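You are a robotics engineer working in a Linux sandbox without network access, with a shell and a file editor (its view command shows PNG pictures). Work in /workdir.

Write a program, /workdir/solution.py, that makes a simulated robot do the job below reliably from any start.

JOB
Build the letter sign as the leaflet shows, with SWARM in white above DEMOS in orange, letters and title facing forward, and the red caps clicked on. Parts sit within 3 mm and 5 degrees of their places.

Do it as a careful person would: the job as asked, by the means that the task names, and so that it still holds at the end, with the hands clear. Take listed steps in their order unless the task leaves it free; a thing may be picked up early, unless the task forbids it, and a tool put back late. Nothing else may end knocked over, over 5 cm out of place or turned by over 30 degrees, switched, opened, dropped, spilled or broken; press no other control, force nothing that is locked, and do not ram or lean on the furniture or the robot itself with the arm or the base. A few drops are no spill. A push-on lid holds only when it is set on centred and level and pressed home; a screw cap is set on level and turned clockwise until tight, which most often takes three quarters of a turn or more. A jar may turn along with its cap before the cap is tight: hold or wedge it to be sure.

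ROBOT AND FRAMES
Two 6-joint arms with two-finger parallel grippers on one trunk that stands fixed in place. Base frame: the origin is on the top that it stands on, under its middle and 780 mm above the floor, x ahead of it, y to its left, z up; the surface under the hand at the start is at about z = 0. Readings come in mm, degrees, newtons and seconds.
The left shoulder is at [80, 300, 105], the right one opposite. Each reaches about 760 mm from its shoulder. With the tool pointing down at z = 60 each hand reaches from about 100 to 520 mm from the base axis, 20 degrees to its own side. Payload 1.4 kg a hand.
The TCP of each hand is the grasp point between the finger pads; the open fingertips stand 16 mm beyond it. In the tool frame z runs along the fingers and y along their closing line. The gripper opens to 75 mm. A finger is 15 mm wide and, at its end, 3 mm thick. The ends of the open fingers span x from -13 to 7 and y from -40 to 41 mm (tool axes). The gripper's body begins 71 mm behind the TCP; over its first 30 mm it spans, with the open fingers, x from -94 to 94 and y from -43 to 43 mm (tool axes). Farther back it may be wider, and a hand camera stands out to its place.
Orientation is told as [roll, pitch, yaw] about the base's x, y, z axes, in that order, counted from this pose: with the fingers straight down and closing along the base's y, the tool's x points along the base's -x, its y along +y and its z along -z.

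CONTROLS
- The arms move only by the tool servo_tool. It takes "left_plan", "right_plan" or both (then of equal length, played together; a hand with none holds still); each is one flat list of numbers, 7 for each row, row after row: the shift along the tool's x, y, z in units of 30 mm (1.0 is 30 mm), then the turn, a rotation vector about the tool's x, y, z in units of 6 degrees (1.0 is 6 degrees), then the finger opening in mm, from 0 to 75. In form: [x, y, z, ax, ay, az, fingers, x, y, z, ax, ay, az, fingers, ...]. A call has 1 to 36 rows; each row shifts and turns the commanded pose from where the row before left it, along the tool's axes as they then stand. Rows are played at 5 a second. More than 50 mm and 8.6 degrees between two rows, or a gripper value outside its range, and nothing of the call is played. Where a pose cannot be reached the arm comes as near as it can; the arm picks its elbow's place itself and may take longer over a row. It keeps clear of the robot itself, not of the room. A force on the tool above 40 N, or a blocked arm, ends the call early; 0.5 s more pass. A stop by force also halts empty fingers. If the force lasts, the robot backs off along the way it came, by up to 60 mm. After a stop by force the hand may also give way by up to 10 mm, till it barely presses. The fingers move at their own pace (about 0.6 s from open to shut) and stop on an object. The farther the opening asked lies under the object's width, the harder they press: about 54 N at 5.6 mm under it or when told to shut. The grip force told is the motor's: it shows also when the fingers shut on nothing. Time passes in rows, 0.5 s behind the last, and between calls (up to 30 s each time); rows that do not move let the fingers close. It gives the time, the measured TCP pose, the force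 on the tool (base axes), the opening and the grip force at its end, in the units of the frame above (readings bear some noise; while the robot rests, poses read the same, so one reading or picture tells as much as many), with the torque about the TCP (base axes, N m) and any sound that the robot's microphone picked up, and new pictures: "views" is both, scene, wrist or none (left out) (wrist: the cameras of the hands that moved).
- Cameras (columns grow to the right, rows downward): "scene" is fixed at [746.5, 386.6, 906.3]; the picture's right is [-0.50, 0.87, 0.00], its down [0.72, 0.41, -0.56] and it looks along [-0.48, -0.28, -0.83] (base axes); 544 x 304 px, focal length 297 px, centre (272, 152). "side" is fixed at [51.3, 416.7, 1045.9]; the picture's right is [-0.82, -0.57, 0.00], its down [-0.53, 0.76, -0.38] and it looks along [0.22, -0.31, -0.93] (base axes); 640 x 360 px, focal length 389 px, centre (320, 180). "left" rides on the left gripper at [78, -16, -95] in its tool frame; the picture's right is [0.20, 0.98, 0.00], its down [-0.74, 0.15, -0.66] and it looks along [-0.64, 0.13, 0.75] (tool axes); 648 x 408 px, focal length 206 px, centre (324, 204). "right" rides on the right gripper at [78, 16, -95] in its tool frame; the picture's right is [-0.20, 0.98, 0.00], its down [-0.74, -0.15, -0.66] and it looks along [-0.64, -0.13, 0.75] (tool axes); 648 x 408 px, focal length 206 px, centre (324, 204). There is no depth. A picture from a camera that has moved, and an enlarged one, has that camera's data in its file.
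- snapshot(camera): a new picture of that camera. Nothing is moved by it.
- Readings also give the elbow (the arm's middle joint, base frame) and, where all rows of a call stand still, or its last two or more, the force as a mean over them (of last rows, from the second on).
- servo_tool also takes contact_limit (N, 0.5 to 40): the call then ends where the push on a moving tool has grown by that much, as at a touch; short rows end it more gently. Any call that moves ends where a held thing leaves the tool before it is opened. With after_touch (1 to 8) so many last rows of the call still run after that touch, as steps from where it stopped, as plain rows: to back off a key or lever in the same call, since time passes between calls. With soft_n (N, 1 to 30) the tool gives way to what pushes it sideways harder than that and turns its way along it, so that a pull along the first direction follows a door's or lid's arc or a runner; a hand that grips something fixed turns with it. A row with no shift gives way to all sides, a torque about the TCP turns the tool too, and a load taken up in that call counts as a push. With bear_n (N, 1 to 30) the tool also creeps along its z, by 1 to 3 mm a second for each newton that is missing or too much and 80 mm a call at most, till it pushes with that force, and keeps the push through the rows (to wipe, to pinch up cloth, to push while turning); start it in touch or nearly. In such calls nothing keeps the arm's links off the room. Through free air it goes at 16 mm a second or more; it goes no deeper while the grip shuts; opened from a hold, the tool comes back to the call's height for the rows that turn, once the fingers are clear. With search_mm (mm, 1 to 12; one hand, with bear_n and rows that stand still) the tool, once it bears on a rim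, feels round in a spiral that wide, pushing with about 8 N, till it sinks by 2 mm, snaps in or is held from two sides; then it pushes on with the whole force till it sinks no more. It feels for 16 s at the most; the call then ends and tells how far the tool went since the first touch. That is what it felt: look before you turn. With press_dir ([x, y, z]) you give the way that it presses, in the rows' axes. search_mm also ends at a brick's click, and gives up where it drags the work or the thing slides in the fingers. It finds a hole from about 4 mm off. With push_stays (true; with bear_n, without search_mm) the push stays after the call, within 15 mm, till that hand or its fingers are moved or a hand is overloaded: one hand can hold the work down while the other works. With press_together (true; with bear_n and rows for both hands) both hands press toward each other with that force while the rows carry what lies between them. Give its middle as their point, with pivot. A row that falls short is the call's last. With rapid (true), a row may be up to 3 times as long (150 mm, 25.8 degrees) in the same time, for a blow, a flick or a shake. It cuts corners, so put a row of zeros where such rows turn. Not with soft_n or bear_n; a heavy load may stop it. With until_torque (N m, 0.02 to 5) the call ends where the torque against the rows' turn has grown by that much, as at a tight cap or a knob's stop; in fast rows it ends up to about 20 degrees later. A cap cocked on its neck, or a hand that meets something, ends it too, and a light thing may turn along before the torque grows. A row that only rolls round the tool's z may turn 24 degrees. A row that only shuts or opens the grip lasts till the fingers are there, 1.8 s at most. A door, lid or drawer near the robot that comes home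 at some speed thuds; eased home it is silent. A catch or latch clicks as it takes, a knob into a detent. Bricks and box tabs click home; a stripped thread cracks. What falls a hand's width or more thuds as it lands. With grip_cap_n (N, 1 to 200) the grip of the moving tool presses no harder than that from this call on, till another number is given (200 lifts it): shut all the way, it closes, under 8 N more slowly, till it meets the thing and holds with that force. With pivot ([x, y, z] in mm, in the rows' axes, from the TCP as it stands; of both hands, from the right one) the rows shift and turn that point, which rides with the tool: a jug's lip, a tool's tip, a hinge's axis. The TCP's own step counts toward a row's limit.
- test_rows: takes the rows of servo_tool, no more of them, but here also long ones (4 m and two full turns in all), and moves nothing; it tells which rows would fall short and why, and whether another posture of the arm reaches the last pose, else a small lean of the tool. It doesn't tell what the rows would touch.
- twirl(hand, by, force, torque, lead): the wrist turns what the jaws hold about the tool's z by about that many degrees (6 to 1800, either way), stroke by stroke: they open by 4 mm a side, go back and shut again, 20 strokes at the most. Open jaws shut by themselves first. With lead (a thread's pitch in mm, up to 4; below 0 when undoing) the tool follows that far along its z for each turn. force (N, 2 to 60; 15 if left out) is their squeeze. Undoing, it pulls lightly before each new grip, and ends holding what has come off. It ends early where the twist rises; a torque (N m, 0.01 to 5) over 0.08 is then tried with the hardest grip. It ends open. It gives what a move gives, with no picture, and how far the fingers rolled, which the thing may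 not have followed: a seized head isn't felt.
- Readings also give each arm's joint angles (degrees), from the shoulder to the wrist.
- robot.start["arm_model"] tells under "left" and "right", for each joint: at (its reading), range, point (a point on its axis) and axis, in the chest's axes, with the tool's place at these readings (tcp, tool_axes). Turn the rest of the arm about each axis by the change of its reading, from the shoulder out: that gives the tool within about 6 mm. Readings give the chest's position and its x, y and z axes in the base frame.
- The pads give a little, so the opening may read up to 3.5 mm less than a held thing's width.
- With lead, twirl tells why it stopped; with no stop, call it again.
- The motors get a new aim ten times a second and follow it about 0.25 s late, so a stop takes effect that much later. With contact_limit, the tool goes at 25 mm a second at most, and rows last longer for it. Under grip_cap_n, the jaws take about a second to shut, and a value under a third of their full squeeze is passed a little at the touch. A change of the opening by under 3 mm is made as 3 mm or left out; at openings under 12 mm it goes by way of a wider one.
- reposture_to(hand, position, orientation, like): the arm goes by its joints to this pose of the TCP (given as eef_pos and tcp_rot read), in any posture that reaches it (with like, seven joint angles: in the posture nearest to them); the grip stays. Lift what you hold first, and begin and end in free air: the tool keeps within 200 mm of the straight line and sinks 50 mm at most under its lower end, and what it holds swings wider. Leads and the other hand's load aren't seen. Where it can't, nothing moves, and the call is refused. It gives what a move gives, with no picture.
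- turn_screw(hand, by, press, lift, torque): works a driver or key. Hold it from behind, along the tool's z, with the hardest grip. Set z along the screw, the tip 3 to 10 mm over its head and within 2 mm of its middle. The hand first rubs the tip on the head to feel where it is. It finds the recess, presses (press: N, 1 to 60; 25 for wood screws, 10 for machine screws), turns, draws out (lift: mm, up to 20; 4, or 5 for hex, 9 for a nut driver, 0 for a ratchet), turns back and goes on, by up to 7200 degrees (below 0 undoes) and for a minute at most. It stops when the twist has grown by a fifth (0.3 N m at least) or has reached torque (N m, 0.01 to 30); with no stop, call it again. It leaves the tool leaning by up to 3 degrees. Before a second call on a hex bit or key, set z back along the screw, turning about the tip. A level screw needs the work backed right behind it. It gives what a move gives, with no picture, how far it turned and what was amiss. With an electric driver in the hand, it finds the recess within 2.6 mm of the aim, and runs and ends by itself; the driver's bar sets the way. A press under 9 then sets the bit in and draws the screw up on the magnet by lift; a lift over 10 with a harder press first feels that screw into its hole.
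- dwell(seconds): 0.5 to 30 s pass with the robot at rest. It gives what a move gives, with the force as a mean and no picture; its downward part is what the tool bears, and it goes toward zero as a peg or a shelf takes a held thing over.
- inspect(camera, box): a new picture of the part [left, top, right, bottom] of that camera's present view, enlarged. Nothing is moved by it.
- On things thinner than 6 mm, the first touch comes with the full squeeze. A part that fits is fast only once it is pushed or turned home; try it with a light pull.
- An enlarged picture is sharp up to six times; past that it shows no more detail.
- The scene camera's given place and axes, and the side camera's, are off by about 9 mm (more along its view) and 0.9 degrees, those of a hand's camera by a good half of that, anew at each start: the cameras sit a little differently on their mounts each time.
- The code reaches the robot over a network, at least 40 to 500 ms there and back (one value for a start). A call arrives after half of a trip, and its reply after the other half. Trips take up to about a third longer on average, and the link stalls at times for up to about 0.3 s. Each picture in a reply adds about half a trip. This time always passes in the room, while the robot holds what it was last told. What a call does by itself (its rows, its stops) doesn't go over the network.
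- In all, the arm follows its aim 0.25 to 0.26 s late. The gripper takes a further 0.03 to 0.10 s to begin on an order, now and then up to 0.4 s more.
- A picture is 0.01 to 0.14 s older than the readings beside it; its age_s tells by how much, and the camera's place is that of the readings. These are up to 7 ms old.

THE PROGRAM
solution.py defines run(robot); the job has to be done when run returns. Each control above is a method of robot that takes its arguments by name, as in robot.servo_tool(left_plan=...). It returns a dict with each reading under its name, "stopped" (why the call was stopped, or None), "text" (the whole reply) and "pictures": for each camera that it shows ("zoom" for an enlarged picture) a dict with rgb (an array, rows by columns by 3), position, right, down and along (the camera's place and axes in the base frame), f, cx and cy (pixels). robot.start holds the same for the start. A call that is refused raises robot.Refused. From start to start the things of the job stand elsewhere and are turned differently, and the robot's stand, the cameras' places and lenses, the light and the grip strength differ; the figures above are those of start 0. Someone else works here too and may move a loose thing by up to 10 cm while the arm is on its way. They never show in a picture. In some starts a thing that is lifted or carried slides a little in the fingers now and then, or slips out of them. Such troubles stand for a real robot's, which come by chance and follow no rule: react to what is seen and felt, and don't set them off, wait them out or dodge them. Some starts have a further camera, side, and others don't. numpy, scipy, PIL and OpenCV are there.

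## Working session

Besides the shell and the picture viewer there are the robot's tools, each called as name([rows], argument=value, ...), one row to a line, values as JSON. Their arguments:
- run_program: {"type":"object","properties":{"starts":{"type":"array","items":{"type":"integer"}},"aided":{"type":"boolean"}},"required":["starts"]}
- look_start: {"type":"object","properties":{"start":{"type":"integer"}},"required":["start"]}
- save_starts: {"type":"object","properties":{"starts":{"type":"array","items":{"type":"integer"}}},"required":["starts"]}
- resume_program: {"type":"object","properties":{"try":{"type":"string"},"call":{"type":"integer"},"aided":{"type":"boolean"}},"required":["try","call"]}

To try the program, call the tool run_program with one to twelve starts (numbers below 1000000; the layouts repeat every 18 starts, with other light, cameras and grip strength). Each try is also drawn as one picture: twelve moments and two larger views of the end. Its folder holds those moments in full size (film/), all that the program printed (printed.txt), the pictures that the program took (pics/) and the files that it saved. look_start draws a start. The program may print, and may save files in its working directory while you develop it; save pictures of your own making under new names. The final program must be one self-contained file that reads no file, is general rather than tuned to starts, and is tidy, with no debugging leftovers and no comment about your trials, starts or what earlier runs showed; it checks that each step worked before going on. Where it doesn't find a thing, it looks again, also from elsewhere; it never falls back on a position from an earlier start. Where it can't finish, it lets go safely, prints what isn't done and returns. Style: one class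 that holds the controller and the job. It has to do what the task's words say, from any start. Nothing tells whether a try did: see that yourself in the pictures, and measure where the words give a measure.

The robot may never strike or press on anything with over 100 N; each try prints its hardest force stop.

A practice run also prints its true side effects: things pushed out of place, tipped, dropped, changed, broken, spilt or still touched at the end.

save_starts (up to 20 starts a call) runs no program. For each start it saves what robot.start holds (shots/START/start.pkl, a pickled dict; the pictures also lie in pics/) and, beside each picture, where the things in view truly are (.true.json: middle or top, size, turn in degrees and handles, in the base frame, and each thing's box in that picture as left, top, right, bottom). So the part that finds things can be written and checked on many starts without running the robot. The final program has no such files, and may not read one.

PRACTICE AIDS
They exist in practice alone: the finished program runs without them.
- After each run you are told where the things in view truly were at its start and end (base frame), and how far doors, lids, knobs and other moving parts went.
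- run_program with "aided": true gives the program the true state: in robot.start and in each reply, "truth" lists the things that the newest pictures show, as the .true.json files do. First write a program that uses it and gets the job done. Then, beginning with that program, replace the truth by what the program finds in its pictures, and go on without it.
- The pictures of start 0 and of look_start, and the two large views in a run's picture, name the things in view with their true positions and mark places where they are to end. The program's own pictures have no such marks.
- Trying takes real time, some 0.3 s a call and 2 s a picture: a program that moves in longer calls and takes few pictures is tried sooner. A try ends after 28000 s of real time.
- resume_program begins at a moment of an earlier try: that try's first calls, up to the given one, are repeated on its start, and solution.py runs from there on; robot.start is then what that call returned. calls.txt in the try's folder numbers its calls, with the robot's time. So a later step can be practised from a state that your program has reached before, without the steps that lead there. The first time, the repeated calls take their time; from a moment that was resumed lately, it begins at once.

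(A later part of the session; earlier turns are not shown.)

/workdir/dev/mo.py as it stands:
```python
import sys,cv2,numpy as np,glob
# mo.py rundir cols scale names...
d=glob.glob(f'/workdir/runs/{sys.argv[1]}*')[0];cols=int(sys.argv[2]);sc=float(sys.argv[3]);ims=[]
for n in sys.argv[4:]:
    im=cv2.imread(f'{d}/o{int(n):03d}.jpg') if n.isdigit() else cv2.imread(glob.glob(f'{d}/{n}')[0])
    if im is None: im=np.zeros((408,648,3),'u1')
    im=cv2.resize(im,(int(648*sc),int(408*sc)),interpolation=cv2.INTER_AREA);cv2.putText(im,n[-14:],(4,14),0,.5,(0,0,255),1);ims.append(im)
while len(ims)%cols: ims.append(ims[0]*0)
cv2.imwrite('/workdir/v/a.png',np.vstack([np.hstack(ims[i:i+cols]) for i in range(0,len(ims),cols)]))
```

```bash
cd /workdir; ls runs/027_start23 | head -30; cat runs/027_start23/printed.txt | head -40; sed -n 1,60p runs/027_start23/log.txt | cut -c1-200; cat src/p2_shapes.py
```

```text
calls.txt
film
film.png
log.txt
o020.jpg
o021.jpg
o022.jpg
o023.jpg
o024.jpg
o025.jpg
o026.jpg
o027.jpg
o029.jpg
o030.jpg
o031.jpg
o032.jpg
o034.jpg
o035.jpg
o036.jpg
o037.jpg
o038.jpg
o039.jpg
o041.jpg
o042.jpg
o043.jpg
o044.jpg
o046.jpg
o047.jpg
o048.jpg
o049.jpg
the upper rail does not go in
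the upper rail does not go in
the upper rail does not go in
the upper rail does not go in
the upper rail does not go in
the upper rail does not go in
Not done: lower rail, lower left cap, upper left cap, lower right cap,
[0 0s]  REJOIN 
[1 2s]  REJOIN 
[3 5s]  travel left [-12  -8   0 -14 -15   0] [310 204 226] err [-0.   0.1 -0.3  0.2  0.4 -0.2]
[5 7s]  travel left [-35   0  -8 -12   0  40] [292 102 223] err [ 0.  -0.5  1.1 -0.7 -0.3 -0.3]
[7 9s]  travel left [  8 -22   5 -22   0   0] [313 337 264] err [-0.2  0.7 -0.6  0.5  0.7  0.2]
[7 9s]  REJOIN [0.  0.5 0.4 0.  0.  0. ]
[9 12s]  travel right [ 12  -8   0 -14  15   0] [ 308 -203  226] err [ 0.1 -0.1 -0.2  0.5 -0.2  0. ]
[11 14s]  travel right [ 35   0  -8 -12   0 -40] [ 293 -101  224] err [ 0.2  0.2  0.1 -0.2  0.  -0. ]
[13 17s]  travel right [ 43   1   0 -19  26 -13] [224 -39 207] err [-0.  -0.2 -0.1  0.4 -0.2 -0.3]
[15 19s]  travel right [ 52  34 -39 -20  15 -21] [306 105 180] err [ 0.2 -0.   0.5 -1.1 -0.2 -0.2]
[17 22s]  travel right [ 48  16 -12 -13  29 -55] [215  34 198] err [-0.2  0.4 -0.2  0.  -0.1  0.6]
[19 24s]  travel right [ 54  38 -37 -14  32 -75] [230 150 182] err [ 0.   0.7 -1.1  0.2  0.1  0. ]
[21 27s]  travel right [ 53  11 -25 -17  11 -54] [238  48 270] err [-0.1  0.2 -0.4  0.6  0.2 -0. ]
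[23 30s]  travel right [ -1 -13  22 -35  35 -79] [ 346 -175  210] err [-0.5  0.1 -0.4  0.9  0.3  0.7]
[25 33s]  travel right [ 38  17 -12 -28  33 -75] [302  51 214] err [ 0.1 -0.5  0.8 -0.5 -0.1  0.1]
[27 37s]  travel right [ -8 -22   5 -22   0   0] [ 315 -334  268] err [ 0.5  0.6 -1.1  0.3 -0.4 -0.3]
[27 37s]  REJOIN [ 0.5 -1.2  1.  -1.  -0.6 -0.5]
[29 40s]  travel left [-14 -14  12 -10  -9 -17] [260 234 188] err [-0.2  0.1  0.2 -0.2  0.1  0.4]
[31 46s]  travel left [-70 -14  24 -10  23 -91] [232 143 169] err [ 0.2  0.1 -0.  -0.  -0.1  0.1]
[33 51s]  travel left [ -2 -34  29 -13  21 -33] [203 379 183] err [ 0.1 -0.2  0.2  0.1  0.3 -0.2]
[35 54s]  travel left [-55  14 -11 -27 -20  23] [222 -60 189] err [-0.1 -0.  -0.2  0.4  0.1  0.1]
[37 57s]  travel left [-43 -27  23 -11  -2  55] [162 148 181] err [-0.5 -0.1 -0.1 -0.3  0.1  0.3]
[39 60s]  travel left [-52   5  -4 -23   5  87] [268 -12 194] err [ 0.5  0.2 -0.2  0.7 -0.3 -0.5]
[41 62s]  travel left [-32   6  -4 -14   6  46] [324 117 178] err [-0.   0.3 -0.2 -0.4  0.1  0.1]
[42 62s] IDENT rail@[340 139  14] yaw89 tilt0 -> rail@[340 139  14] yaw90 tilt0 [1, 2, 3] rail 321/0.67 rail 131/0.51 rail 126/0.50
[42 62s] IDENT rail@[408 138  14] yaw90 tilt0 -> rail@[409 138  14] yaw90 tilt0 [1, 2, 3] rail 305/0.65 rail 106/0.49 rail 101/0.48
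[42 62s] IDENT base@[222 160  28] yaw-97 tilt0 -> base@[222 160  28] yaw-97 tilt0 [1, 2, 3] base 225/0.59 base -194/0.24
[42 62s] FOUND 20 missing ['cap'] cpu 33
[43 97s]  travel left [ 53  26  -4 -29 -26  81] [391 568 117] err [-0.1  0.2  0.   0.5  0.4 -0.2]
[53 104s]  travel left [-61  39 -31 -11  22 100] [296 -88  94] err [-0.1 -0.5  1.1 -0.6 -0.3  0. ]
[59 110s]  travel left [ 23  -7  21 -35  18  80] [358 440 141] err [-0.5  0.7 -0.7  0.6  0.4  0.5]
[67 116s]  travel left [-38  21  10 -68 -27 106] [374 -75 132] err [-0.  -0.  -0.2  0.1  0.3  0.2]
[73 120s]  travel left [-83  29 -27 -24  46 104] [ 203 -169  187] err [ 0.1  0.1 -0.1  0.1 -0.2 -0.1]
[79 126s]  travel left [ 23 -22  39 -46   1 -38] [284 440 116] err [ 0.2  0.  -0.1  0.   0.   0.1]
[84 130s]  travel left [  1 -12  22 -23  20  38] [296 339 140] err [ 0.4  0.3  0.  -0.3 -0.2 -0.2]
[89 138s]  travel left [-47  26 -24 -50 -21 -92] [ 426 -120  234] err [ 0.  -0.  -0.1  0.1  0.2  0.5]
[96 142s]  travel left [-64  16  -7 -26 -31 -62] [183 -71 151] err [-0.1  0.3 -0.4  0.1  0.3 -0.1]
[100 150s]  travel left [  1  22 -18  -9  29  68] [430 358 154] err [ 0.1 -0.   0.   0.1 -0.1 -0.2]
[104 154s]  travel left [ 32  29 -16  -9  16 105] [394 523 101] err [ 0.3 -0.1  0.2 -0.  -0.1 -0.6]
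[107 159s]  travel left [-69  27 -14 -31  28  62] [256 -95 108] err [ 0.3  0.  -0.5  0.5 -0.3 -0.1]
[109 164s]  travel left [  8 -22   5 -22   0   0] [309 341 273] err [-0.  -0.1 -0.3 -0.1  0.3  0.4]
[109 164s]  REJOIN [-0.8 -1.   1.3 -0.1  0.2  0.6]
[111 167s]  travel right [  8   7   1 -36  12  38] [ 437 -233  163] err [-0.2 -0.  -0.2  0.8  0.1 -0.1]
[113 167s] IDENT oM@[278 399  33] yaw82 tilt0 -> oM@[278 399  33] yaw-98 tilt0 [20, 34, 51] oM 199/0.73 oM 196/0.73 oD -35/0.34
[113 167s] IDENT oO@[ 260 -191   33] yaw90 tilt0 -> oO@[ 260 -191   33] yaw-90 tilt0 [41, 46, 59] oO 134/0.62 oO 119/0.60 oD -1/0.40
[113 167s] IDENT cap@[413 457  15] yaw-9 tilt1 -> cap@[413 457  15] yaw0 tilt0 [21, 35] cap 29/0.67 cap 29/0.67 cap 4/0.42
[113 167s] IDENT cap@[389 421  15] yaw-0 tilt1 -> cap@[389 421  15] yaw-1 tilt0 [22, 36] cap 36/0.74 cap 36/0.74 cap 10/0.46
[113 167s] IDENT cap@[412 357  15] yaw6 tilt1 -> cap@[412 357  15] yaw9 tilt0 [23, 55, 68] cap 37/0.63 cap 33/0.61 cap 1/0.37
[113 167s] IDENT wA@[321 -82  33] yaw157 tilt0 -> wA@[321 -82  33] yaw157 tilt0 [29, 47, 60] wA 144/0.64 wA 137/0.63 wR -55/0.31
[113 167s] IDENT riser@[ 400 -187   55] yaw-0 tilt0 -> riser@[ 400 -187   55] yaw-0 tilt0 [30, 42, 61] riser 181/0.70
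[113 167s] IDENT riser@[ 401 -112   55] yaw-0 tilt0 -> riser@[ 401 -112   55] yaw-0 tilt0 [43, 62, 74] riser 197/0.73
[113 167s] IDENT oS@[352 356  33] yaw-29 tilt0 -> oS@[353 356  33] yaw-29 tilt0 [24, 56] oS 58/0.55 oS 22/0.45 oD -11/0.37
[113 167s] IDENT oE@[196 -68  33] yaw9 tilt0 -> oE@[196 -68  33] yaw9 tilt0 [31, 48, 65] oE 176/0.69 oE 54/0.50 oD -18/0.37
[113 167s] IDENT wS@[ 335 -168   33] yaw-100 tilt0 -> wS@[ 335 -168   33] yaw-100 tilt0 [32, 66] wS 67/0.57 wS 22/0.45 wR -6/0.38
[113 167s] IDENT wR@[199 386  33] yaw-90 tilt0 -> wR@[199 385  33] yaw-90 tilt0 [25, 37, 69] wR 119/0.39 wA -22/0.25 wR -31/0.25
[113 167s] IDENT wW@[265 470  33] yaw90 tilt0 -> wW@[265 470  33] yaw90 tilt0 [26, 38, 52] wW 138/0.63 wW 131/0.62 wR -60/0.30
[113 167s] IDENT wM@[330 470  33] yaw90 tilt0 -> wM@[330 470  33] yaw89 tilt0 [27, 53, 71] wM 178/0.65 wM 178/0.62 wR -50/0.29
[113 167s] IDENT oD@[145 423  29] yaw57 tilt10 -> oD@[145 421  31] yaw-123 tilt10 [39, 57] oD 47/0.52 oO -42/0.30 oO -49/0.28
[113 167s] IDENT title@[ 190 -125   21] yaw-27 tilt0 -> title@[ 190 -125   20] yaw-27 tilt0 [44, 49, 63] title 268/0.74 title -92/0.53
[113 167s] SEAT 1 title cpu 41

# ---------------------------------------------------------------- the parts

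GRAIN = 0.4
SKIM = cv2.getStructuringElement(cv2.MORPH_ELLIPSE, (5, 5))
CHANCE = np.random.default_rng(0)
ON_EDGE = turn(0, 90)[:3, :3]


def rectangle(width, depth, x=0.0, y=0.0):
    return np.array([[-width, -depth], [width, -depth], [width, depth], [-width, depth]]) / 2 + [x, y]


def circle(diameter, x=0.0, y=0.0):
    angle = np.arange(24) * np.pi / 12
    return np.c_[np.cos(angle), np.sin(angle)] * diameter / 2 + [x, y]


def mirrored(half):
    return half + [(-x, y) for x, y in half[::-1] if x]


def prism_edges(outline, low, high, outward):
    """Points on a prism's edges: place, direction, and the normals of the two faces that meet there."""
    sides = np.c_[np.roll(outline, -1, 0) - outline, np.zeros(len(outline))]
    along, up = unit(sides), np.array([0, 0, 1.0])
    normals = np.cross(along, up) * outward * np.sign(np.cross(np.c_[outline, sides[:, 2]], sides)[:, 2].sum())
    rims, corners = [], []
    for i, corner in enumerate(outline):
        length = np.linalg.norm(sides[i])
        count = max(1, round(length / (2 + length / 60)))
        for part, level in itertools.product((np.arange(count) + 0.5) / count, (low, high)):
            rims.append([np.r_[corner, level] + part * sides[i], along[i], normals[i], up])
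        count = max(1, round((high - low) / 2))
        for part in (np.arange(count) + 0.5) / count:
            corners.append([np.r_[corner, low + part * (high - low)], up, normals[i], normals[i - 1]])
    return np.array(rims), np.array(corners)


def solid(filled, cut=(), axes=np.eye(3)):
    """A shape from prisms (outline, low, high) along the last of the axes: its edges and its bulk."""
    prisms = [(np.array(outline, float), low, high, i < len(filled))
              for i, (outline, low, high) in enumerate([*filled, *cut])]
    ends = np.vstack([np.c_[outline, np.full(len(outline), level)] for outline, *levels, _ in prisms for level in levels])
    box = np.array([ends.min(0), ends.max(0)])
    size = np.ceil((box[1] - box[0] + 4) / GRAIN).astype(int)[1::-1]
    floor, roof = np.full(size, 1e3, "f4"), np.full(size, -1e3, "f4")
    for outline, low, high, fills in prisms:
        corners = np.round(((outline - box[0, :2] + 2) / GRAIN - 0.5) * 16).astype("i4")
        area = cv2.fillPoly(np.zeros(size, "u1"), [corners], 1, shift=4) > 0
        if fills:
            floor[area], roof[area] = np.minimum(floor[area], low), np.maximum(roof[area], high)
        else:
            from_above, from_below = area & (high >= roof), area & (low <= floor)
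            roof[from_above], floor[from_below] = low, high
    shape = Record(axes=axes, box=box, floor=cv2.dilate(floor, SKIM) + 0.3, roof=cv2.erode(roof, SKIM) - 0.3)
    rims, corners = map(np.concatenate, zip(*[prism_edges(*prism[:3], 1 if prism[3] else -1) for prism in prisms]))
    (above, above_out), (below, below_out) = [
        [inside(shape, rims[:, 0] + [0, 0, up] + out * rims[:, 2]) for out in (-1.2, 1.2)] for up in (1, -1)]
    roofed, floored = above & above_out, below & below_out
    rims[roofed | (above & ~below), 3] *= -1
    edges = np.concatenate([rims, corners])
    keep = ~inside(shape, edges[:, 0]) & ~np.r_[roofed & floored, np.zeros(len(corners), bool)]
    shape.hollow = np.r_[roofed | floored, np.zeros(len(corners), bool)][keep]
    shape.points, shape.tangents, *shape.normals = np.swapaxes(edges[keep] @ axes.T, 0, 1)
    shape.round = (shape.normals[0] * shape.normals[1]).sum(1) > 0.85
    bulk = lattice(*[np.linspace(low + 2, high - 2, round((high - low) / 5) + 1) for low, high in box.T])
    deep = np.all([inside(shape, bulk + off) for off in lattice([-1, 1], [-1, 1], [0])], 0)
    shape.core = CHANCE.permutation(bulk[deep]) @ axes.T
    shape.middle = axes @ box.mean(0)
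    shape.size = abs(axes @ (box[1] - box[0]))
    shape.radius = np.linalg.norm(shape.size) / 2
    spans = [np.array([[*outline.min(0), low], [*outline.max(0), high]]) for outline, low, high, fills in prisms if fills]
    shape.boxes = [(shift(*axes @ span.mean(0)), abs(axes @ (span[1] - span[0])) / 2) for span in spans]
    shape.corners = shape.middle + lattice(*[[-0.5, 0.5]] * 3) * shape.size
    shape.outlooks = np.full((9 ** 3, 40), -1)
    return shape


def inside(shape, points):
    """Whether points, told along the prisms' axes, lie in the shape's bulk."""
    cell = ((points[..., :2] - shape.box[0, :2] + 2) / GRAIN).astype(int)
    at = cell[..., 1].clip(0, shape.floor.shape[0] - 1), cell[..., 0].clip(0, shape.floor.shape[1] - 1)
    return (points[..., 2] > shape.floor[at]) & (points[..., 2] < shape.roof[at])


def hides(shape, points, eye):
    """Whether the shape stands between the eye and each point (both in the shape's frame)."""
    points = points @ shape.axes
    rays = eye @ shape.axes - points + 1e-9
    walls = (shape.box[:, None] - points) / rays
    enter, leave = walls.min(0).max(1).clip(0), walls.max(0).min(1).clip(None, 1)
    hidden = leave > enter
    if not hidden.any():
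        return hidden
    steps = enter[hidden, None] + (leave - enter)[hidden, None] * np.linspace(0.08, 1, 20) ** 1.6
    hidden[hidden] = inside(shape, points[hidden, None] + steps[..., None] * rays[hidden, None]).any(1)
    return hidden


def edges_toward(shape, eye):
    """The numbers of the edge points that show from a place in the shape's frame."""
    rays = unit(eye - shape.points)
    first, second = ((rays * normals).sum(1) for normals in shape.normals)
    lit = np.where(shape.hollow, np.minimum(first, second), np.maximum(first, second)) > 0.03
    chosen = np.flatnonzero(np.where(shape.round, first * second < 0, lit))
    return chosen[~hides(shape, shape.points[chosen], eye)]


GLYPHS = {
    "S": [[(-17.4, 24.3), (-6.1, 25.1), (-4.9, 21.9), (-1.3, 20.5), (4.2, 20.9), (6, 24), (3.6, 26.9), (-8, 30.7),
           (-13.3, 33.6), (-16.3, 40.1), (-15.1, 45.7), (-9.8, 50.6), (-0.6, 52.2), (9, 50.9), (14.6, 46.3),
           (16.4, 40.6), (5.7, 39.9), (4.6, 42.8), (1.1, 44.3), (-4, 43.9), (-5.6, 41.6), (-4.1, 39.2), (8.3, 35),
           (15.4, 30), (17.6, 23.4), (15.6, 17.7), (9.2, 13.1), (0, 11.8), (-8.6, 12.8), (-15, 17.3)]],
    "W": [mirrored([(0, 36), (5.4, 12), (16.5, 12), (24.9, 52), (14.1, 52), (10.5, 30), (5.3, 52)])],
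    "A": [mirrored([(6.7, 19), (9.1, 12), (20.9, 12), (6.7, 51.8)]), mirrored([(4.3, 28), (0, 42)])],
    "R": [[(-18.6, 52), (2, 52), (7.9, 51.6), (13, 49.2), (16.1, 45.1), (16.8, 40.3), (15.6, 36), (12.3, 32.2),
           (8.4, 30.5), (18.7, 12), (5, 12), (-4.1, 28.4), (-6.7, 28.4), (-6.7, 12), (-18.6, 12)],
          [(-6.7, 44.4), (0.6, 44.4), (3.5, 43.4), (5, 40.6), (4, 37.4), (0.6, 35.7), (-6.7, 35.7)]],
    "M": [mirrored([(0, 29.4), (5.3, 51.9), (20.7, 51.9), (20.7, 12), (10.7, 12), (10.7, 40.2), (4.2, 12)])],
    "D": [[(-18, 52), (-0.6, 52), (4.4, 51.5), (9.9, 49.4), (14.4, 45.3), (17.4, 39.3), (18.2, 32), (17.4, 24.8),
           (14.5, 19), (9.8, 14.9), (4.6, 12.6), (-1, 12), (-18, 12)],
          [(-6.3, 43.3), (-2.1, 43.3), (1.6, 42.3), (4.6, 39.2), (6.2, 32.2), (4.8, 25.6), (1.8, 22), (-2.1, 20.9),
           (-6.3, 20.9)]],
    "E": [[(-16.4, 52), (15.7, 52), (15.7, 43.7), (-4.7, 43.7), (-4.7, 36.7), (13.7, 36.7), (13.7, 28.3),
           (-4.7, 28.3), (-4.7, 20.9), (16.4, 20.9), (16.4, 12), (-16.4, 12)]],
    "O": [mirrored([(0, 52.3), (6.8, 51.7), (12.2, 49.5), (16.6, 45.4), (19.4, 39.2), (20.1, 32.3), (19.4, 25.4),
                    (16.7, 19.2), (12.4, 15.1), (7, 12.6), (0, 11.9)]),
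          mirrored([(0, 43.5), (3.6, 42.4), (6.8, 39), (8.2, 32.4), (6.9, 25.8), (3.8, 22), (0, 20.9)])],
}
PITCH, PIN_X = 58.0, 161.0
UPRIGHT = np.eye(4)[None]
HALF_TURNS = turn(2, [0, 180])
FLIPS = np.array([np.eye(4), turn(2, 180), turn(0, 180), turn(1, 180)])
FINGER_GAP, RELEASE_GAP = 5, 3


def grasps_of(shape, grips):
    """The tool's poses on a part, leaning all ways about the closing line. A grip: the axis that the fingers
    close along, the width there, the middle of the place to hold, how far the tips reach past it, its cost."""
    poses, facts = [], []
    for (axis, width, middle, reach, cost), flip in itertools.product(grips, (0, 180)):
        leans = turn(1, np.arange(-180, 180, 6)) @ shift(z=reach - FINGER[0, 0])
        poses += list(shift(*middle) @ turn(2, flip + 90 * (1 - axis)) @ DOWN @ leans)
        facts += [(width, cost)] * len(leans)
    poses, (widths, costs) = np.reshape(poses, (-1, 4, 4)), np.reshape(facts, (-1, 2)).T
    free = clearances(carry(poses, skin_at(widths + 2 * FINGER_GAP)), shape.boxes).min(1) > 3 if grips else []
    return Record(poses=poses[free], widths=widths[free], costs=costs[free])


def kind(name, colour, shape, rests=UPRIGHT, alike=UPRIGHT, twins=UPRIGHT, grips=(), face=2, weight=0.1):
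    """A kind of part. rests: how it can lie, the common ways first; alike: turns that leave it the same;
    twins: moves about its middle that leave it much alike; face: the axis along which one tells them apart."""
    settled = [np.eye(4)]
    for rest in rests[1:]:
        x, y, _ = carry(rest, shape.middle)
        settled.append(shift(-x, -y, -carry(rest, shape.points)[:, 2].min()) @ rest)
    return Record(name=name, colour=colour, shape=shape, rests=settled, alike=alike, face=face, weight=weight,
                  twins=shift(*shape.middle) @ twins @ shift(*-shape.middle), grasps=grasps_of(shape, grips))


def letter(glyph, colour):
    outer, *holes = GLYPHS[glyph]
    shape = solid([(rectangle(50, 10.5, 0, 6.75), -12, 12), (outer, -10.9, 10.9)],
                  [(hole, -12, 12) for hole in holes], ON_EDGE)
    return kind(f"{colour} {glyph}", colour, shape, [np.eye(4), *turn(0, [-88.6, 88.6]), *turn(1, [98, -98])],
                HALF_TURNS if glyph in "AMOW" else UPRIGHT, FLIPS, face=1, weight=0.25,
                grips=[(1, 21.8, (0, 0, 42), 14, 0), (1, 21.8, (0, 0, 42), 8, 0.3), (1, 21.8, (0, 0, 46), 8, 0.7),
                       (0, 50, (0, 0, 8), 0.5, 1.8)])


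BOARD = kind("board", "wood", solid([(rectangle(808, 277), 0, BOARD_TOP)]), alike=HALF_TURNS)
BASE = kind("base", "grey", solid(
    [(rectangle(360, 125), 0.5, 16)] + [(circle(8, x, -18), 16, 43) for x in (-PIN_X, PIN_X)],
    [(rectangle(25.2, 25.2, x, 38), 6, 16) for x in (-PIN_X, PIN_X)] + [(rectangle(59.2, 15.2, 0, -50.2), 6, 16)]),
    twins=HALF_TURNS)
RAIL = kind("rail", "blue", solid(
    [(rectangle(350, 38), 0.55, 15.75)],
    [(rectangle(51.2, 25.2, i * PITCH), 8, 16) for i in range(-2, 3)] + [(circle(9.2, x), 0, 16) for x in (-PIN_X, PIN_X)]),
    alike=HALF_TURNS, twins=np.array([shift(i * PITCH) for i in (0, -1, 1)]), weight=1.2,
    grips=[(1, 38, (x, 0, 10), 5.5, abs(x) / 25) for x in (0, -20, 20, -45, 45)] + [(1, 38, (0, 0, 10), 3, 0.5)])
TITLE = kind("title", "grey", solid([(rectangle(58, 14), 1, 28), (rectangle(54, 0.4, 0, -7), 13, 26)]),
             [np.eye(4), *turn(0, [-90, 90]), turn(1, 90)], twins=FLIPS, face=1,
             grips=[(1, 14, (0, 0, 21), 7, 0), (0, 58, (0, 0, 18), 2, 1), (0, 58, (0, 0, 11), 1, 1.5), (0, 58, (0, 0, 21), -1.5, 2)])
RISER = kind("riser", "grey", solid([(rectangle(24, 24), 1.5, 70), (circle(8), 70, 97)]),
             turn(0, [0, 90]), turn(2, np.arange(0, 360, 90)), weight=0.4, grips=[(0, 24, (0, 0, 53), 5, 0)])
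CAP = kind("cap", "red", solid([(circle(18), 0, 18.7)], [(circle(8.5), 0, 13)]),
           turn(0, [0, 90, 180]), turn(2, np.arange(0, 360, 15)), turn(0, [0, 180, 90, -90]),
           grips=[(0, 18, (0, 0, 10), 4.5, 0), (0, 18, (0, 0, 10), 2.5, 0.5)])
TITLE_PRINT = lattice([0.0], np.arange(17, 23), np.arange(-24, 25))[:, [2, 0, 1]].reshape(6, -1, 3) - [0, 7, 0]
UPPER_WORD = [letter(glyph, "white") for glyph in "SWARM"]
LOWER_WORD = [letter(glyph, "orange") for glyph in "DEMOS"]
LETTERS = UPPER_WORD + LOWER_WORD
KIT = [BASE, TITLE, RISER, RISER, RAIL, RAIL, *[CAP] * 4, *LETTERS]


def sign_seats():
    """The places of the parts in the leaflet's order, each on the part of another seat. depth: how far the part
    goes in; releases: (height, forward tilt, cost) at which it may be let go where the hand lacks room."""
    seats = []

    def add(name, kind, on, place, depth, releases=(), pins=()):
        seats.append(Record(name=name, kind=kind, on=on, pose=shift(*place), depth=depth,
                            releases=[(0, 0, 0), *releases], pins=pins, part=None))
        return seats[-1]

    ends = (("left", -PIN_X), ("right", PIN_X))
    base = add("base", BASE, None, (0, 0, 0), 0)
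    add("title", TITLE, base, (0, -50.2, 6), 10)
    risers = [add(f"{end} riser", RISER, base, (x, 38, 6), 10) for end, x in ends]
    upper = add("upper rail", RAIL, base, (0, 38, 76), 28, pins=risers)
    lower = add("lower rail", RAIL, base, (0, -18, 16), 28, [(17, 4, 1), (21, 5, 1.5)])
    for riser, (end, x) in zip(risers, ends):
        add(f"lower {end} cap", CAP, base, (x, -18, 32), 12)
        add(f"upper {end} cap", CAP, riser, (0, 0, 86), 12)
    for word, rail in ((UPPER_WORD, upper), (LOWER_WORD, lower)):
        for i, kind in enumerate(word):
            add(kind.name, kind, rail, ((i - 2) * PITCH, 0, 8), 8, [(2, 3, 0.7)])
    return seats
```

```bash
cd /workdir/dev; python3 mo.py 027_start23 2 1.0 134 140 155 161
```

```text
(no output)
```

View /workdir/v/a.png

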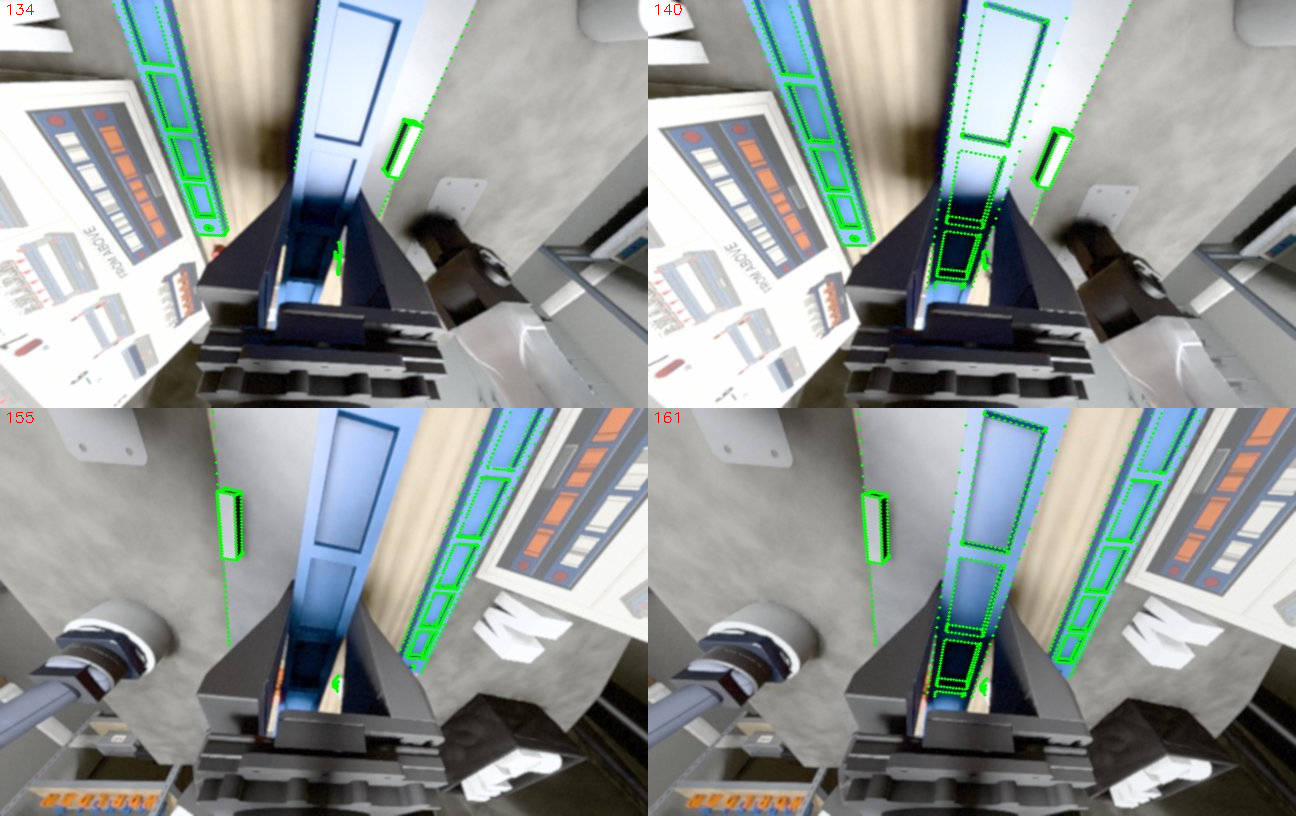

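View /workdir/runs/027_start23/film.png

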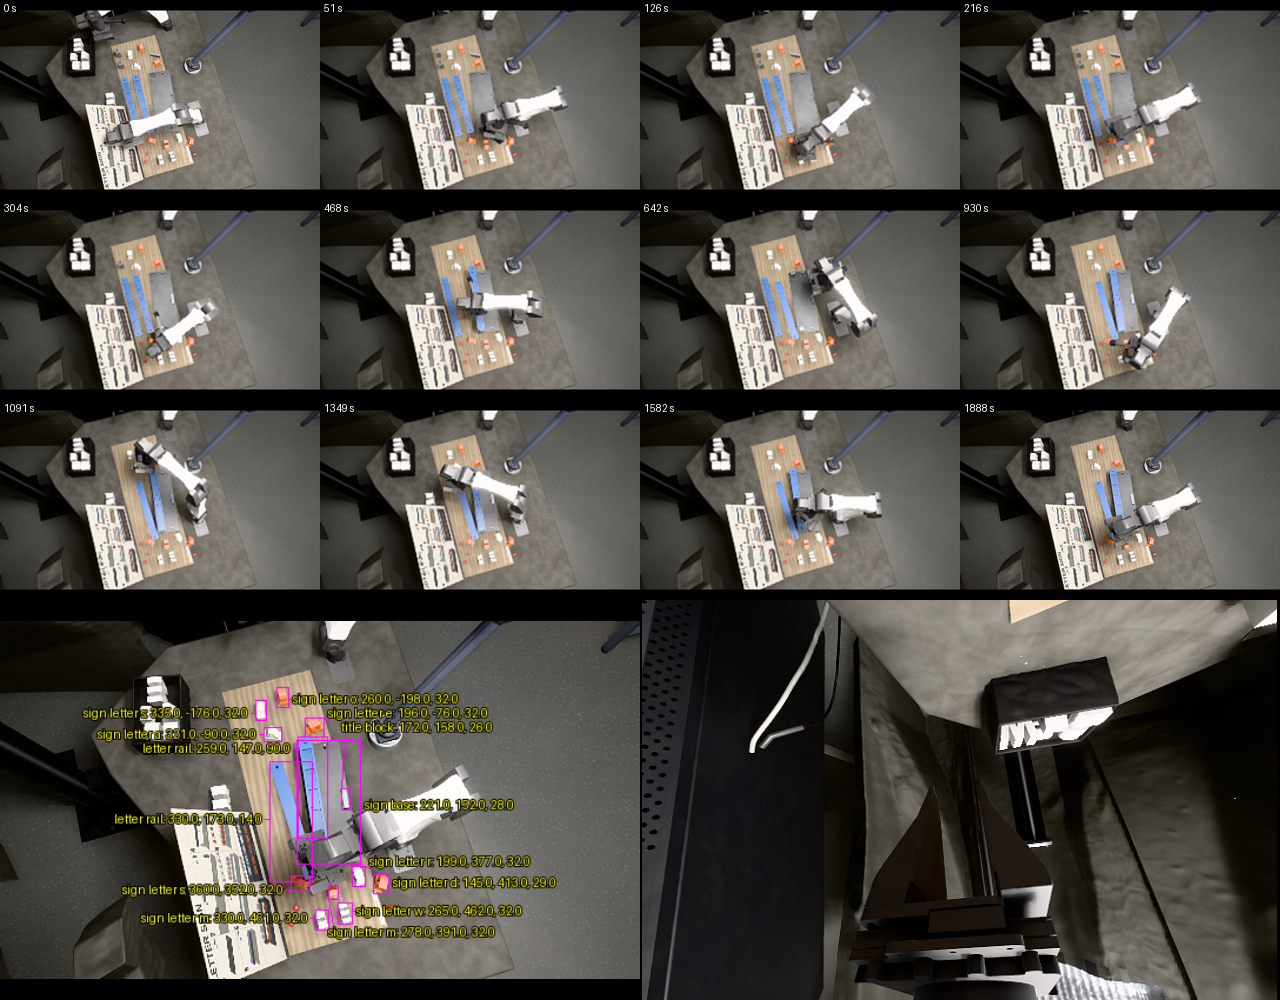

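```bash
cd /workdir; cat src/p8_plan.py src/p5_state.py
```

```text
    # ------------------------------------------------------------ choosing grasps

    def goal(self, seat):
        """A seat's pose in the room. A rail on the risers follows their pins."""
        pose = (self.pose(seat.on.part) if seat.on.part else self.goal(seat.on)) @ seat.pose
        if seat.pins and all(pin.part for pin in seat.pins):
            left, right = (carry(inverse(pose) @ self.pose(pin.part), [0, 0, 95]) for pin in seat.pins)
            pose = pose @ shift(*(left + right)[:2] / 2) @ turn(2, (right - left)[1] / (2 * PIN_X) / DEGREE)
        return pose

    def grasp_costs(self, arm, part, poses, grasps, seat=None):
        """The cost of each grasp on a part at each of these poses; infinite where the hand can't be there."""
        tools = poses[:, None] @ grasps.poses
        lean = 180 - tilt_of(tools)
        steepest = 62 if seat is None else 19 if seat.kind is CAP else 32
        costs = np.where(lean < steepest, grasps.costs + 3 * (lean / steepest) ** 2, np.inf)
        at = np.nonzero(lean < steepest)
        joints = self.joints_for(arm, np.array([tools[at], shift(z=seat.depth + 14 if seat else 20) @ tools[at], tools[at] @ shift(z=-30)]), 1)
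        room = np.minimum(joint_room(joints), body_gap(joints) * 0.7 + 0.5).min(0)
        costs[at] += np.where(room > 2.5 - self.leeway / 3, 3 * ramp(room, 12, 2.5) ** 2, np.inf)
        boxes, left = self.obstacles(arm, [part]), np.argwhere(np.isfinite(costs))
        for first in range(0, len(left), 2000):
            at = tuple(left[first:first + 2000].T)
            skins = skin_at(grasps.widths[at[1]] + 2 * (RELEASE_GAP if seat else FINGER_GAP))
            gaps = clearances(carry(tools[at], skins), boxes)
            costs[at] += np.where(gaps.min(1) > 1 - self.leeway, ((9 - gaps).clip(0) ** 2).sum(1) / 16, np.inf)
        for culprit, tool in self.mishaps:
            if culprit is arm:
                costs += 4 * (np.linalg.norm(tools[..., :3, 3] - tool[:3, 3], axis=-1) < 40) * ramp(
                    (tools[..., :3, :3] * tool[:3, :3]).sum((-1, -2)), 2.6, 3)
        return costs

    def free_spots(self, part):
        """Open, level places to put a part down: some that both arms reach, and some for each arm alone."""
        spots = self.tiles(30, 15) @ np.eye(2, 3)
        spots[:, 2] = self.ground(spots)
        rim = spots[:, None] + circle(min(2 * part.kind.shape.radius, 110) + 12) @ np.eye(2, 3)
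        spots = spots[np.ptp(self.ground(rim), axis=1) == 0]
        discs = spots[:, None] + np.vstack([circle(size)[::2] for size in (30, 70, 120, 170)]) @ np.eye(2, 3) + 10 * UP
        gaps = clearances(discs.reshape(-1, 1, 3), self.obstacles(self.busy, [part], False)).min(1).reshape(len(spots), -1)
        merit = gaps.clip(0).mean(1) - 100 * (gaps[:, :24].min(1) < 5)
        reach = np.array([np.linalg.norm((spots - SHOULDER[side])[:, :2], axis=1) for side in SIDES])
        chosen = []
        for strain in [(reach.max(0) - 380).clip(0)] * 4 + list((abs(reach - 330) - 50).clip(0)):
            chosen.append(spots[np.argmax(merit - strain / 8)])
            merit -= 100 * (np.linalg.norm(spots - chosen[-1], axis=1) < 50)
        return chosen

    def stages(self, part):
        """Poses in which a part can be put down on the way, and slightly tilted ones from which it drops into these."""
        kind, upright = part.kind, tilt_of(self.pose(part)) < 30
        rests = [kind.rests[0]]
        if not upright:
            rests.append(max(kind.rests, key=lambda rest: rest[2, :3] @ self.pose(part)[2, :3]))
        if rests[-1][2, 2] < -0.5:
            rests.append(kind.rests[1])
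        level = np.array([shift(*spot) @ yaw @ rest for spot in self.free_spots(part) for rest in rests
                          for yaw in turn(2, np.arange(0, 360, 15 if upright else 30))])
        points = kind.shape.points[::len(kind.shape.points) // 100 + 1]
        level = level[clearances(carry(level, points), self.obstacles(self.busy, [part], False)).min(1) > 10]
        poses = level @ turn(0, [0] if upright else [0, -12, 12])[:, None]
        lowest = carry(poses, kind.shape.points)[..., 2].min(-1)
        poses[..., 2, 3] += lowest[0] - lowest
        return poses

    def places(self, part, detours):
        """Where a part may be let go, with the cost still to come from there, and each arm's least cost of each grasp.
        A part whose turn has not come may only be put down."""
        kind, places = part.kind, []
        seat = next(seat for seat in self.seats if seat.kind is kind and not seat.part)
        for (height, tilt, cost), alike in itertools.product(seat.releases, kind.alike):
            local = shift(z=height) @ turn(0, tilt) @ alike
            places.append(Record(seat=seat, local=local, pose=self.goal(seat) @ local, cost=cost))
        poses, ahead = np.array([place.pose for place in places]), np.array([[place.cost] for place in places])
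        onward = np.array([(self.grasp_costs(arm, part, poses, kind.grasps, seat) + ahead).min(0) for arm in self.arms])
        roundabout = np.full_like(onward, np.inf)
        if seat is not self.seat:
            places, onward = [], onward.clip(None, 20)
        poses = self.stages(part) if detours else np.zeros(0)
        if poses.size:
            costs = np.array([self.grasp_costs(arm, part, poses.reshape(-1, 4, 4), kind.grasps) for arm in self.arms])
            costs = costs.reshape(2, *poses.shape[:2], -1)
            for _ in range(3):
                ahead = DETOUR + (costs[:, 0] + onward[:, None]).min((0, 2)) + (np.arange(len(poses)) > 0)[:, None]
                roundabout = (costs + ahead[..., None]).min((1, 2))
                onward = np.minimum(onward, roundabout)
            places += [Record(seat=None, pose=poses[at], rest=poses[0, at[1]], cost=min(cost, 100))
                       for at, cost in np.ndenumerate(ahead)]
        return places, onward if seat is self.seat else roundabout

    def choose_grasp(self, parts):
        """The one of these parts, the arm and the grasp that lead to the part's seat at the least cost."""
        offers = []
        for detours in (False, True):
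            for part in parts:
                kind, onward = part.kind, self.places(part, detours)[1]
                for arm, ahead in zip(self.arms, onward):
                    costs = self.grasp_costs(arm, part, self.pose(part) @ kind.alike, kind.grasps) + ahead
                    alike, grasp = np.unravel_index(costs.argmin(), costs.shape)
                    offers.append(Record(cost=costs.min(), part=part, arm=arm, width=kind.grasps.widths[grasp],
                                         alike=kind.alike[alike], pose=kind.alike[alike] @ kind.grasps.poses[grasp]))
            best = min(offers, key=lambda offer: offer.cost)
            if best.cost < DETOUR + 3:
                break
        return best

    def hindrances(self, parts, cost):
        """The loose parts that make it much harder to bring one of these parts to its seat."""
        spots = np.array([self.goal(self.seat), *map(self.pose, parts)])[:, :3, 3]
        near = [part for part in self.loose() if part not in parts
                and np.linalg.norm(spots - self.pose(part)[:3, 3], axis=1).min() < 140 + part.kind.shape.radius]
        self.ignored, found = near, []
        least = self.choose_grasp(parts).cost
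        for part in near if least < cost - DETOUR else ():
            self.ignored = [other for other in near if other is not part]
            if self.choose_grasp(parts).cost > least + 2.5:
                found.append(part)
        self.ignored = []
        return found

    def next_grasp(self):
        """The grasp on a part for the present seat, or on one that has to make way for it."""
        parts = self.loose(self.seat.kind)
        grasp = self.choose_grasp(parts)
        if grasp.cost > 9 and (hindrances := self.hindrances(parts, grasp.cost)):
            clearing = self.choose_grasp(hindrances)
            grasp = clearing if np.isfinite(clearing.cost) else grasp
        if np.isinf(grasp.cost):
            for part in parts:
                self.mistrust(part)
            raise RuntimeError(f"no grasp on the {self.seat.kind.name} leads to its seat")
        return grasp

    def has_slid(self, part):
        """Whether a held part has slid too far for its camera, which sees it edge-on, to place it by."""
        corners = part.kind.shape.corners
        return part.kind not in (RAIL, RISER) and np.linalg.norm(carry(part.error, corners) - corners, axis=1).max() > 6

    def last_places(self, arm):
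        """Places to let go with the fingers straight down, however the part lies in them."""
        tools = np.array([shift(*spot) @ yaw @ DOWN for spot in self.free_spots(arm.holds) for yaw in turn(2, np.arange(0, 360, 30))])
        tools[:, 2, 3] += self.cloud(arm)[:, 2].max() + 3
        return [Record(seat=None, pose=pose, rest=pose, cost=200) for pose in tools @ arm.holds.step @ arm.holds.error]

    def choose_place(self, arm):
        """Where the hand best lets go of what it holds."""
        grasp = Record(poses=inverse(arm.holds.step @ arm.holds.error)[None], widths=np.array([arm.width]), costs=np.zeros(1))
        offers = [(np.inf, None)]
        for detours in (False, True):
            places = self.places(arm.holds, detours)[0] + (self.last_places(arm) if detours else [])
            for group in ([place for place in places if place.seat], [place for place in places if not place.seat]):
                if group and not (group[0].seat and self.has_slid(arm.holds)):
                    costs = self.grasp_costs(arm, arm.holds, np.array([place.pose for place in group]), grasp, group[0].seat)
                    offers += [(cost + place.cost, place) for cost, place in zip(costs[:, 0], group)]
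            cost, place = min(offers, key=lambda offer: offer[0])
            if cost < DETOUR + 3:
                break
        if place is None:
            raise RuntimeError(f"there is no place to put the {arm.holds.kind.name}")
        return place

# ---------------------------------------------------------------- the robot and its job

JOINT_OFFSETS = (0.5, 0.6, 0.6, 2.5, 1.2, 2.5)
DETOUR = 5
PARTS_HEIGHT, SIGN_HEIGHT = 125, 140
CERTAIN = np.zeros((6, 6))
WANDER = doubts(0.6, 0.17)
PICTURE_FLOOR = doubts(0.15, 0.2)
SIZE_DOUBT = 0.5


class SignBuilder:
    """Arms and parts are frames in one tree, and one Kalman filter holds the doubts about all of them."""

    def __init__(self, robot):
        self.robot, self.reply = robot, robot.start
        self.frames, self.doubt = [], np.zeros((0, 0))
        self.arms = [self.add_arm(side) for side in SIDES]
        self.busy, self.parts, self.board = self.arms[0], [], None
        self.site, self.half_width, self.floor = shift(290) @ turn(2, -90), 450, 0
        self.mishaps, self.lost, self.ignored, self.phantoms, self.leeway = [], [], [], [], 0
        self.seats, self.seat, self.troubled, self.snapped = sign_seats(), None, False, False

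    # ------------------------------------------------------------ what is known

    def add_frame(self, parent, step, doubt, **facts):
        """A frame's pose is its parent's, then its step as planned or read, then its error as estimated."""
        count = len(self.doubt)
        frame = Record(parent=parent, step=step, error=np.eye(4), slot=slice(count, count + 6), **facts)
        self.doubt = np.pad(self.doubt, (0, 6))
        self.doubt[frame.slot, frame.slot] = doubt
        self.frames.append(frame)
        return frame

    def add_arm(self, side):
        links = [self.add_frame(None, shift(*SHOULDER[side]), doubts(6, 0.5))]
        for axis, offset in zip(JOINT_AXES, JOINT_OFFSETS):
            links.append(self.add_frame(links[-1], None, doubts(0.3, 0.1 + offset * np.eye(3)[axis])))
        flange = self.add_frame(links[-1], LINKS[-1], doubts(1, 0.5))
        picture = self.reply["pictures"][side]
        lens = open_view(picture, opening=WIDE_OPEN, mount=inverse(read_tool(self.reply, side)) @ camera_pose(picture))
        mask_hand(lens)
        arm = Record(side=side, links=links[1:], flange=flange, tool=self.add_frame(flange, np.eye(4), WANDER),
                     joints=np.zeros(6), links_at=read_joints(self.reply, side),
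                     command=None, aim=None, bias=np.zeros(6), lead=np.zeros(3),
                     opening=WIDE_OPEN, holds=None, width=0, lens=lens, gains=1, vantages=vantages(side))
        self.set_joints(arm, arm.links_at)
        return arm

    def set_joints(self, arm, joints):
        """Takes a reading in. What was seen of the tool's wander fades with the way that the arm went."""
        for link, before, axis, angle in zip(arm.links, (np.eye(4), *LINKS), JOINT_AXES, joints):
            link.step = before @ turn(axis, angle)
        gone = np.linalg.norm(joints - arm.joints)
        kept, slot = np.exp(-gone / 30 - 0.1 * min(gone, 1)), arm.tool.slot
        arm.joints, arm.tool.error = joints, from_twist(to_twist(arm.tool.error) * kept)
        self.doubt[slot] *= kept
        self.doubt[:, slot] *= kept
        self.doubt[slot, slot] += (1 - kept ** 2) * WANDER

    def note(self, reply):
        """Takes a reply in. A link stays where it is while its motor turns within the play."""
        self.reply = reply
        for arm in self.arms:
            motors = read_joints(reply, arm.side)
            arm.links_at = arm.links_at.clip(motors - PLAY, motors + PLAY)
            self.set_joints(arm, arm.links_at)

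    def pose(self, frame):
        local = frame.step @ frame.error
        return local if frame.parent is None else self.pose(frame.parent) @ local

    def lever(self, frame):
        """How the errors of all frames turn into a twist of this one."""
        lever, below = np.zeros((6, len(self.doubt))), np.eye(4)
        while frame is not None:
            lever[:, frame.slot] = adjoint(inverse(below))
            below, frame = frame.step @ frame.error @ below, frame.parent
        return lever

    def correct(self, change):
        for frame in self.frames:
            frame.error = frame.error @ from_twist(change[frame.slot])

    def settle(self, part, parent, pose, doubt):
        """Lets a part ride on another frame from now on, at this pose in the room."""
        part.parent, part.error = parent, np.eye(4)
        part.step = pose if parent is None else inverse(self.pose(parent)) @ pose
        self.doubt[part.slot] = self.doubt[:, part.slot] = 0
        self.doubt[part.slot, part.slot] = doubt

    def bodies(self, without=()):
        return [(part.kind.shape, self.pose(part)) for part in self.parts if part not in without]

    def measure(self, view, part, slack=CERTAIN, wander=CERTAIN):
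        """Fits one part to a view; None if the view shows too little of it.
        slack: how far the part may have shifted; wander: doubt about the tool that holds for this view alone."""
        tool, pose = view.arm.tool, self.pose(part)
        seen = sight(view, part.kind.shape, pose, self.bodies([part, self.board]))
        if seen is None:
            return None
        onto = adjoint(inverse(pose) @ self.pose(tool))
        depth = np.r_[carry(inverse(pose), view.pose[:3, 3]) * SIZE_DOUBT / part.kind.shape.radius, 0, 0, 0]
        lever = self.lever(part) - onto @ self.lever(tool)
        floor = PICTURE_FLOOR + np.outer(depth, depth) + onto @ wander @ onto.T
        found = fit([seen], pose, lever @ self.doubt @ lever.T + floor + slack)
        soften = np.linalg.inv(np.eye(6) + found.information @ floor)
        return Record(lever=lever, twist=found.twist, support=found.support[0].mean(),
                      information=soften @ found.information, pull=soften @ found.pull)

    def fuse(self, measures):
        """Learns from the measures that agree with each other."""
        if not measures:
            return
        levers, informations = (np.array([getattr(m, name) for m in measures]) for name in ("lever", "information"))
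        twists, pulls = np.array([m.twist for m in measures]), np.array([m.pull for m in measures])
        weights = trust = ramp(np.array([m.support for m in measures]), 0.25, 0.5)
        for patience in (400, 100, 30, 15, 15):
            information = np.vstack(levers).T @ np.vstack(informations * weights[:, None, None] @ levers)
            doubt = np.linalg.solve(np.eye(len(self.doubt)) + self.doubt @ information, self.doubt)
            change = doubt @ np.vstack(levers).T @ (pulls * weights[:, None]).ravel()
            left = twists - levers @ change
            weights = trust / (1 + np.einsum("mi,mij,mj->m", left, informations, left) / patience) ** 2
        self.correct(change)
        self.doubt = (doubt + doubt.T) / 2

    def study(self, view, parts, restless=()):
        """Learns from one view, and tells how well it bears out each part that it shows.
        restless: parts that may have moved, each with a guess at the move and the doubt about that guess."""
        self.revisit(view)
        measures, moves = {part: measure for part in parts if (measure := self.measure(view, part))}, {}
        to_beat = {part: measure.support + 0.06 for part, measure in measures.items()}
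        for part, guess, slack in restless:
            before, part.error = part.error, part.error @ guess
            moved = part in measures and self.measure(view, part, slack)
            if moved and moved.support > to_beat[part]:
                measures[part], to_beat[part], moves[part] = moved, moved.support, (part.error, slack)
            part.error = before
        for part, (error, slack) in moves.items():
            part.error = error
            self.doubt[part.slot, part.slot] += slack
        self.fuse(list(measures.values()))
        self.revisit(view)
        return {part: measure.support for part, measure in measures.items()}

    def calibrate(self, views, rounds):
        """Learns from many views at once. Each round starts from the last one's poses, but doubts them anew."""
        start = self.doubt.copy()
        for _ in range(rounds):
            self.doubt, measures = 0.85 * self.doubt + 0.15 * start, []
            for view in views:
                self.revisit(view)
                for part in self.parts:
                    measures.append(self.measure(view, part, wander=WANDER))
                    if measures[-1]:
                        measures[-1].lever[:, view.arm.tool.slot] = 0
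            self.doubt = start.copy()
            self.fuse([m for m in measures if m])

    def revisit(self, view):
        """Sets the arm's frames back to the moment of a view."""
        self.set_joints(view.arm, view.joints)
        view.pose = self.pose(view.arm.tool) @ view.mount

    def align_views(self, views):
        """Calibrates the arms roughly, so that the blue and the wood lie in the same places in all views."""
        prior, total = np.linalg.inv(self.doubt), np.zeros(len(self.doubt))
        for blur in (3, 3, 2, 2, 1.2, 1.2, 0.8, 0.8):
            levers, information, pull = [], prior.copy(), -prior @ total
            for view in views:
                self.revisit(view)
                levers.append(adjoint(self.pose(view.arm.tool)) @ self.lever(view.arm.tool))
            levers = np.vstack(levers)
            for colour, height in (("blue", BOARD_TOP + 11), ("wood", BOARD_TOP)):
                points = ground_grid(7) + [0, 0, height]
                values, weights, slopes = [], [], []
                for view in views:
                    value, weight = ground_map(view, points, colour)
                    shown = cv2.GaussianBlur((weight > 0).astype("f4"), None, blur)
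                    value = cv2.GaussianBlur(value * (weight > 0), None, blur) / (shown + 1e-6)
                    rays = points - view.pose[:3, 3]
                    slope = np.dstack([*np.gradient(value, 7), 0 * value])
                    slope[..., 2] = -(slope * rays).sum(2) / rays[..., 2]
                    values.append(value.ravel())
                    weights.append((weight * ramp(shown, 0.7, 0.95)).ravel())
                    slopes.append(np.dstack([slope, np.cross(points, slope)]).reshape(-1, 6))
                values, weights, slopes = np.array(values), np.array(weights), np.array(slopes)
                gaps = values - (values * weights).sum(0) / (weights.sum(0) + 1e-6)
                weights = weights / (1 + (gaps / 0.25) ** 2)
                gaps = values - (values * weights).sum(0) / (weights.sum(0) + 1e-6)
                weighted = slopes * weights[..., None]
                shared = np.hstack(weighted) / np.sqrt(weights.sum(0) + 1e-6)[:, None]
                own = block_diag(*np.swapaxes(weighted, 1, 2) @ slopes)
                information += levers.T @ (own - shared.T @ shared) @ levers
                pull += levers.T @ np.einsum("vgi,vg->vi", weighted, gaps).ravel()
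            change = np.linalg.solve(information, pull)
            self.correct(change)
            total += change
        self.doubt = np.linalg.inv(information)
        for view in views:
            self.revisit(view)
```

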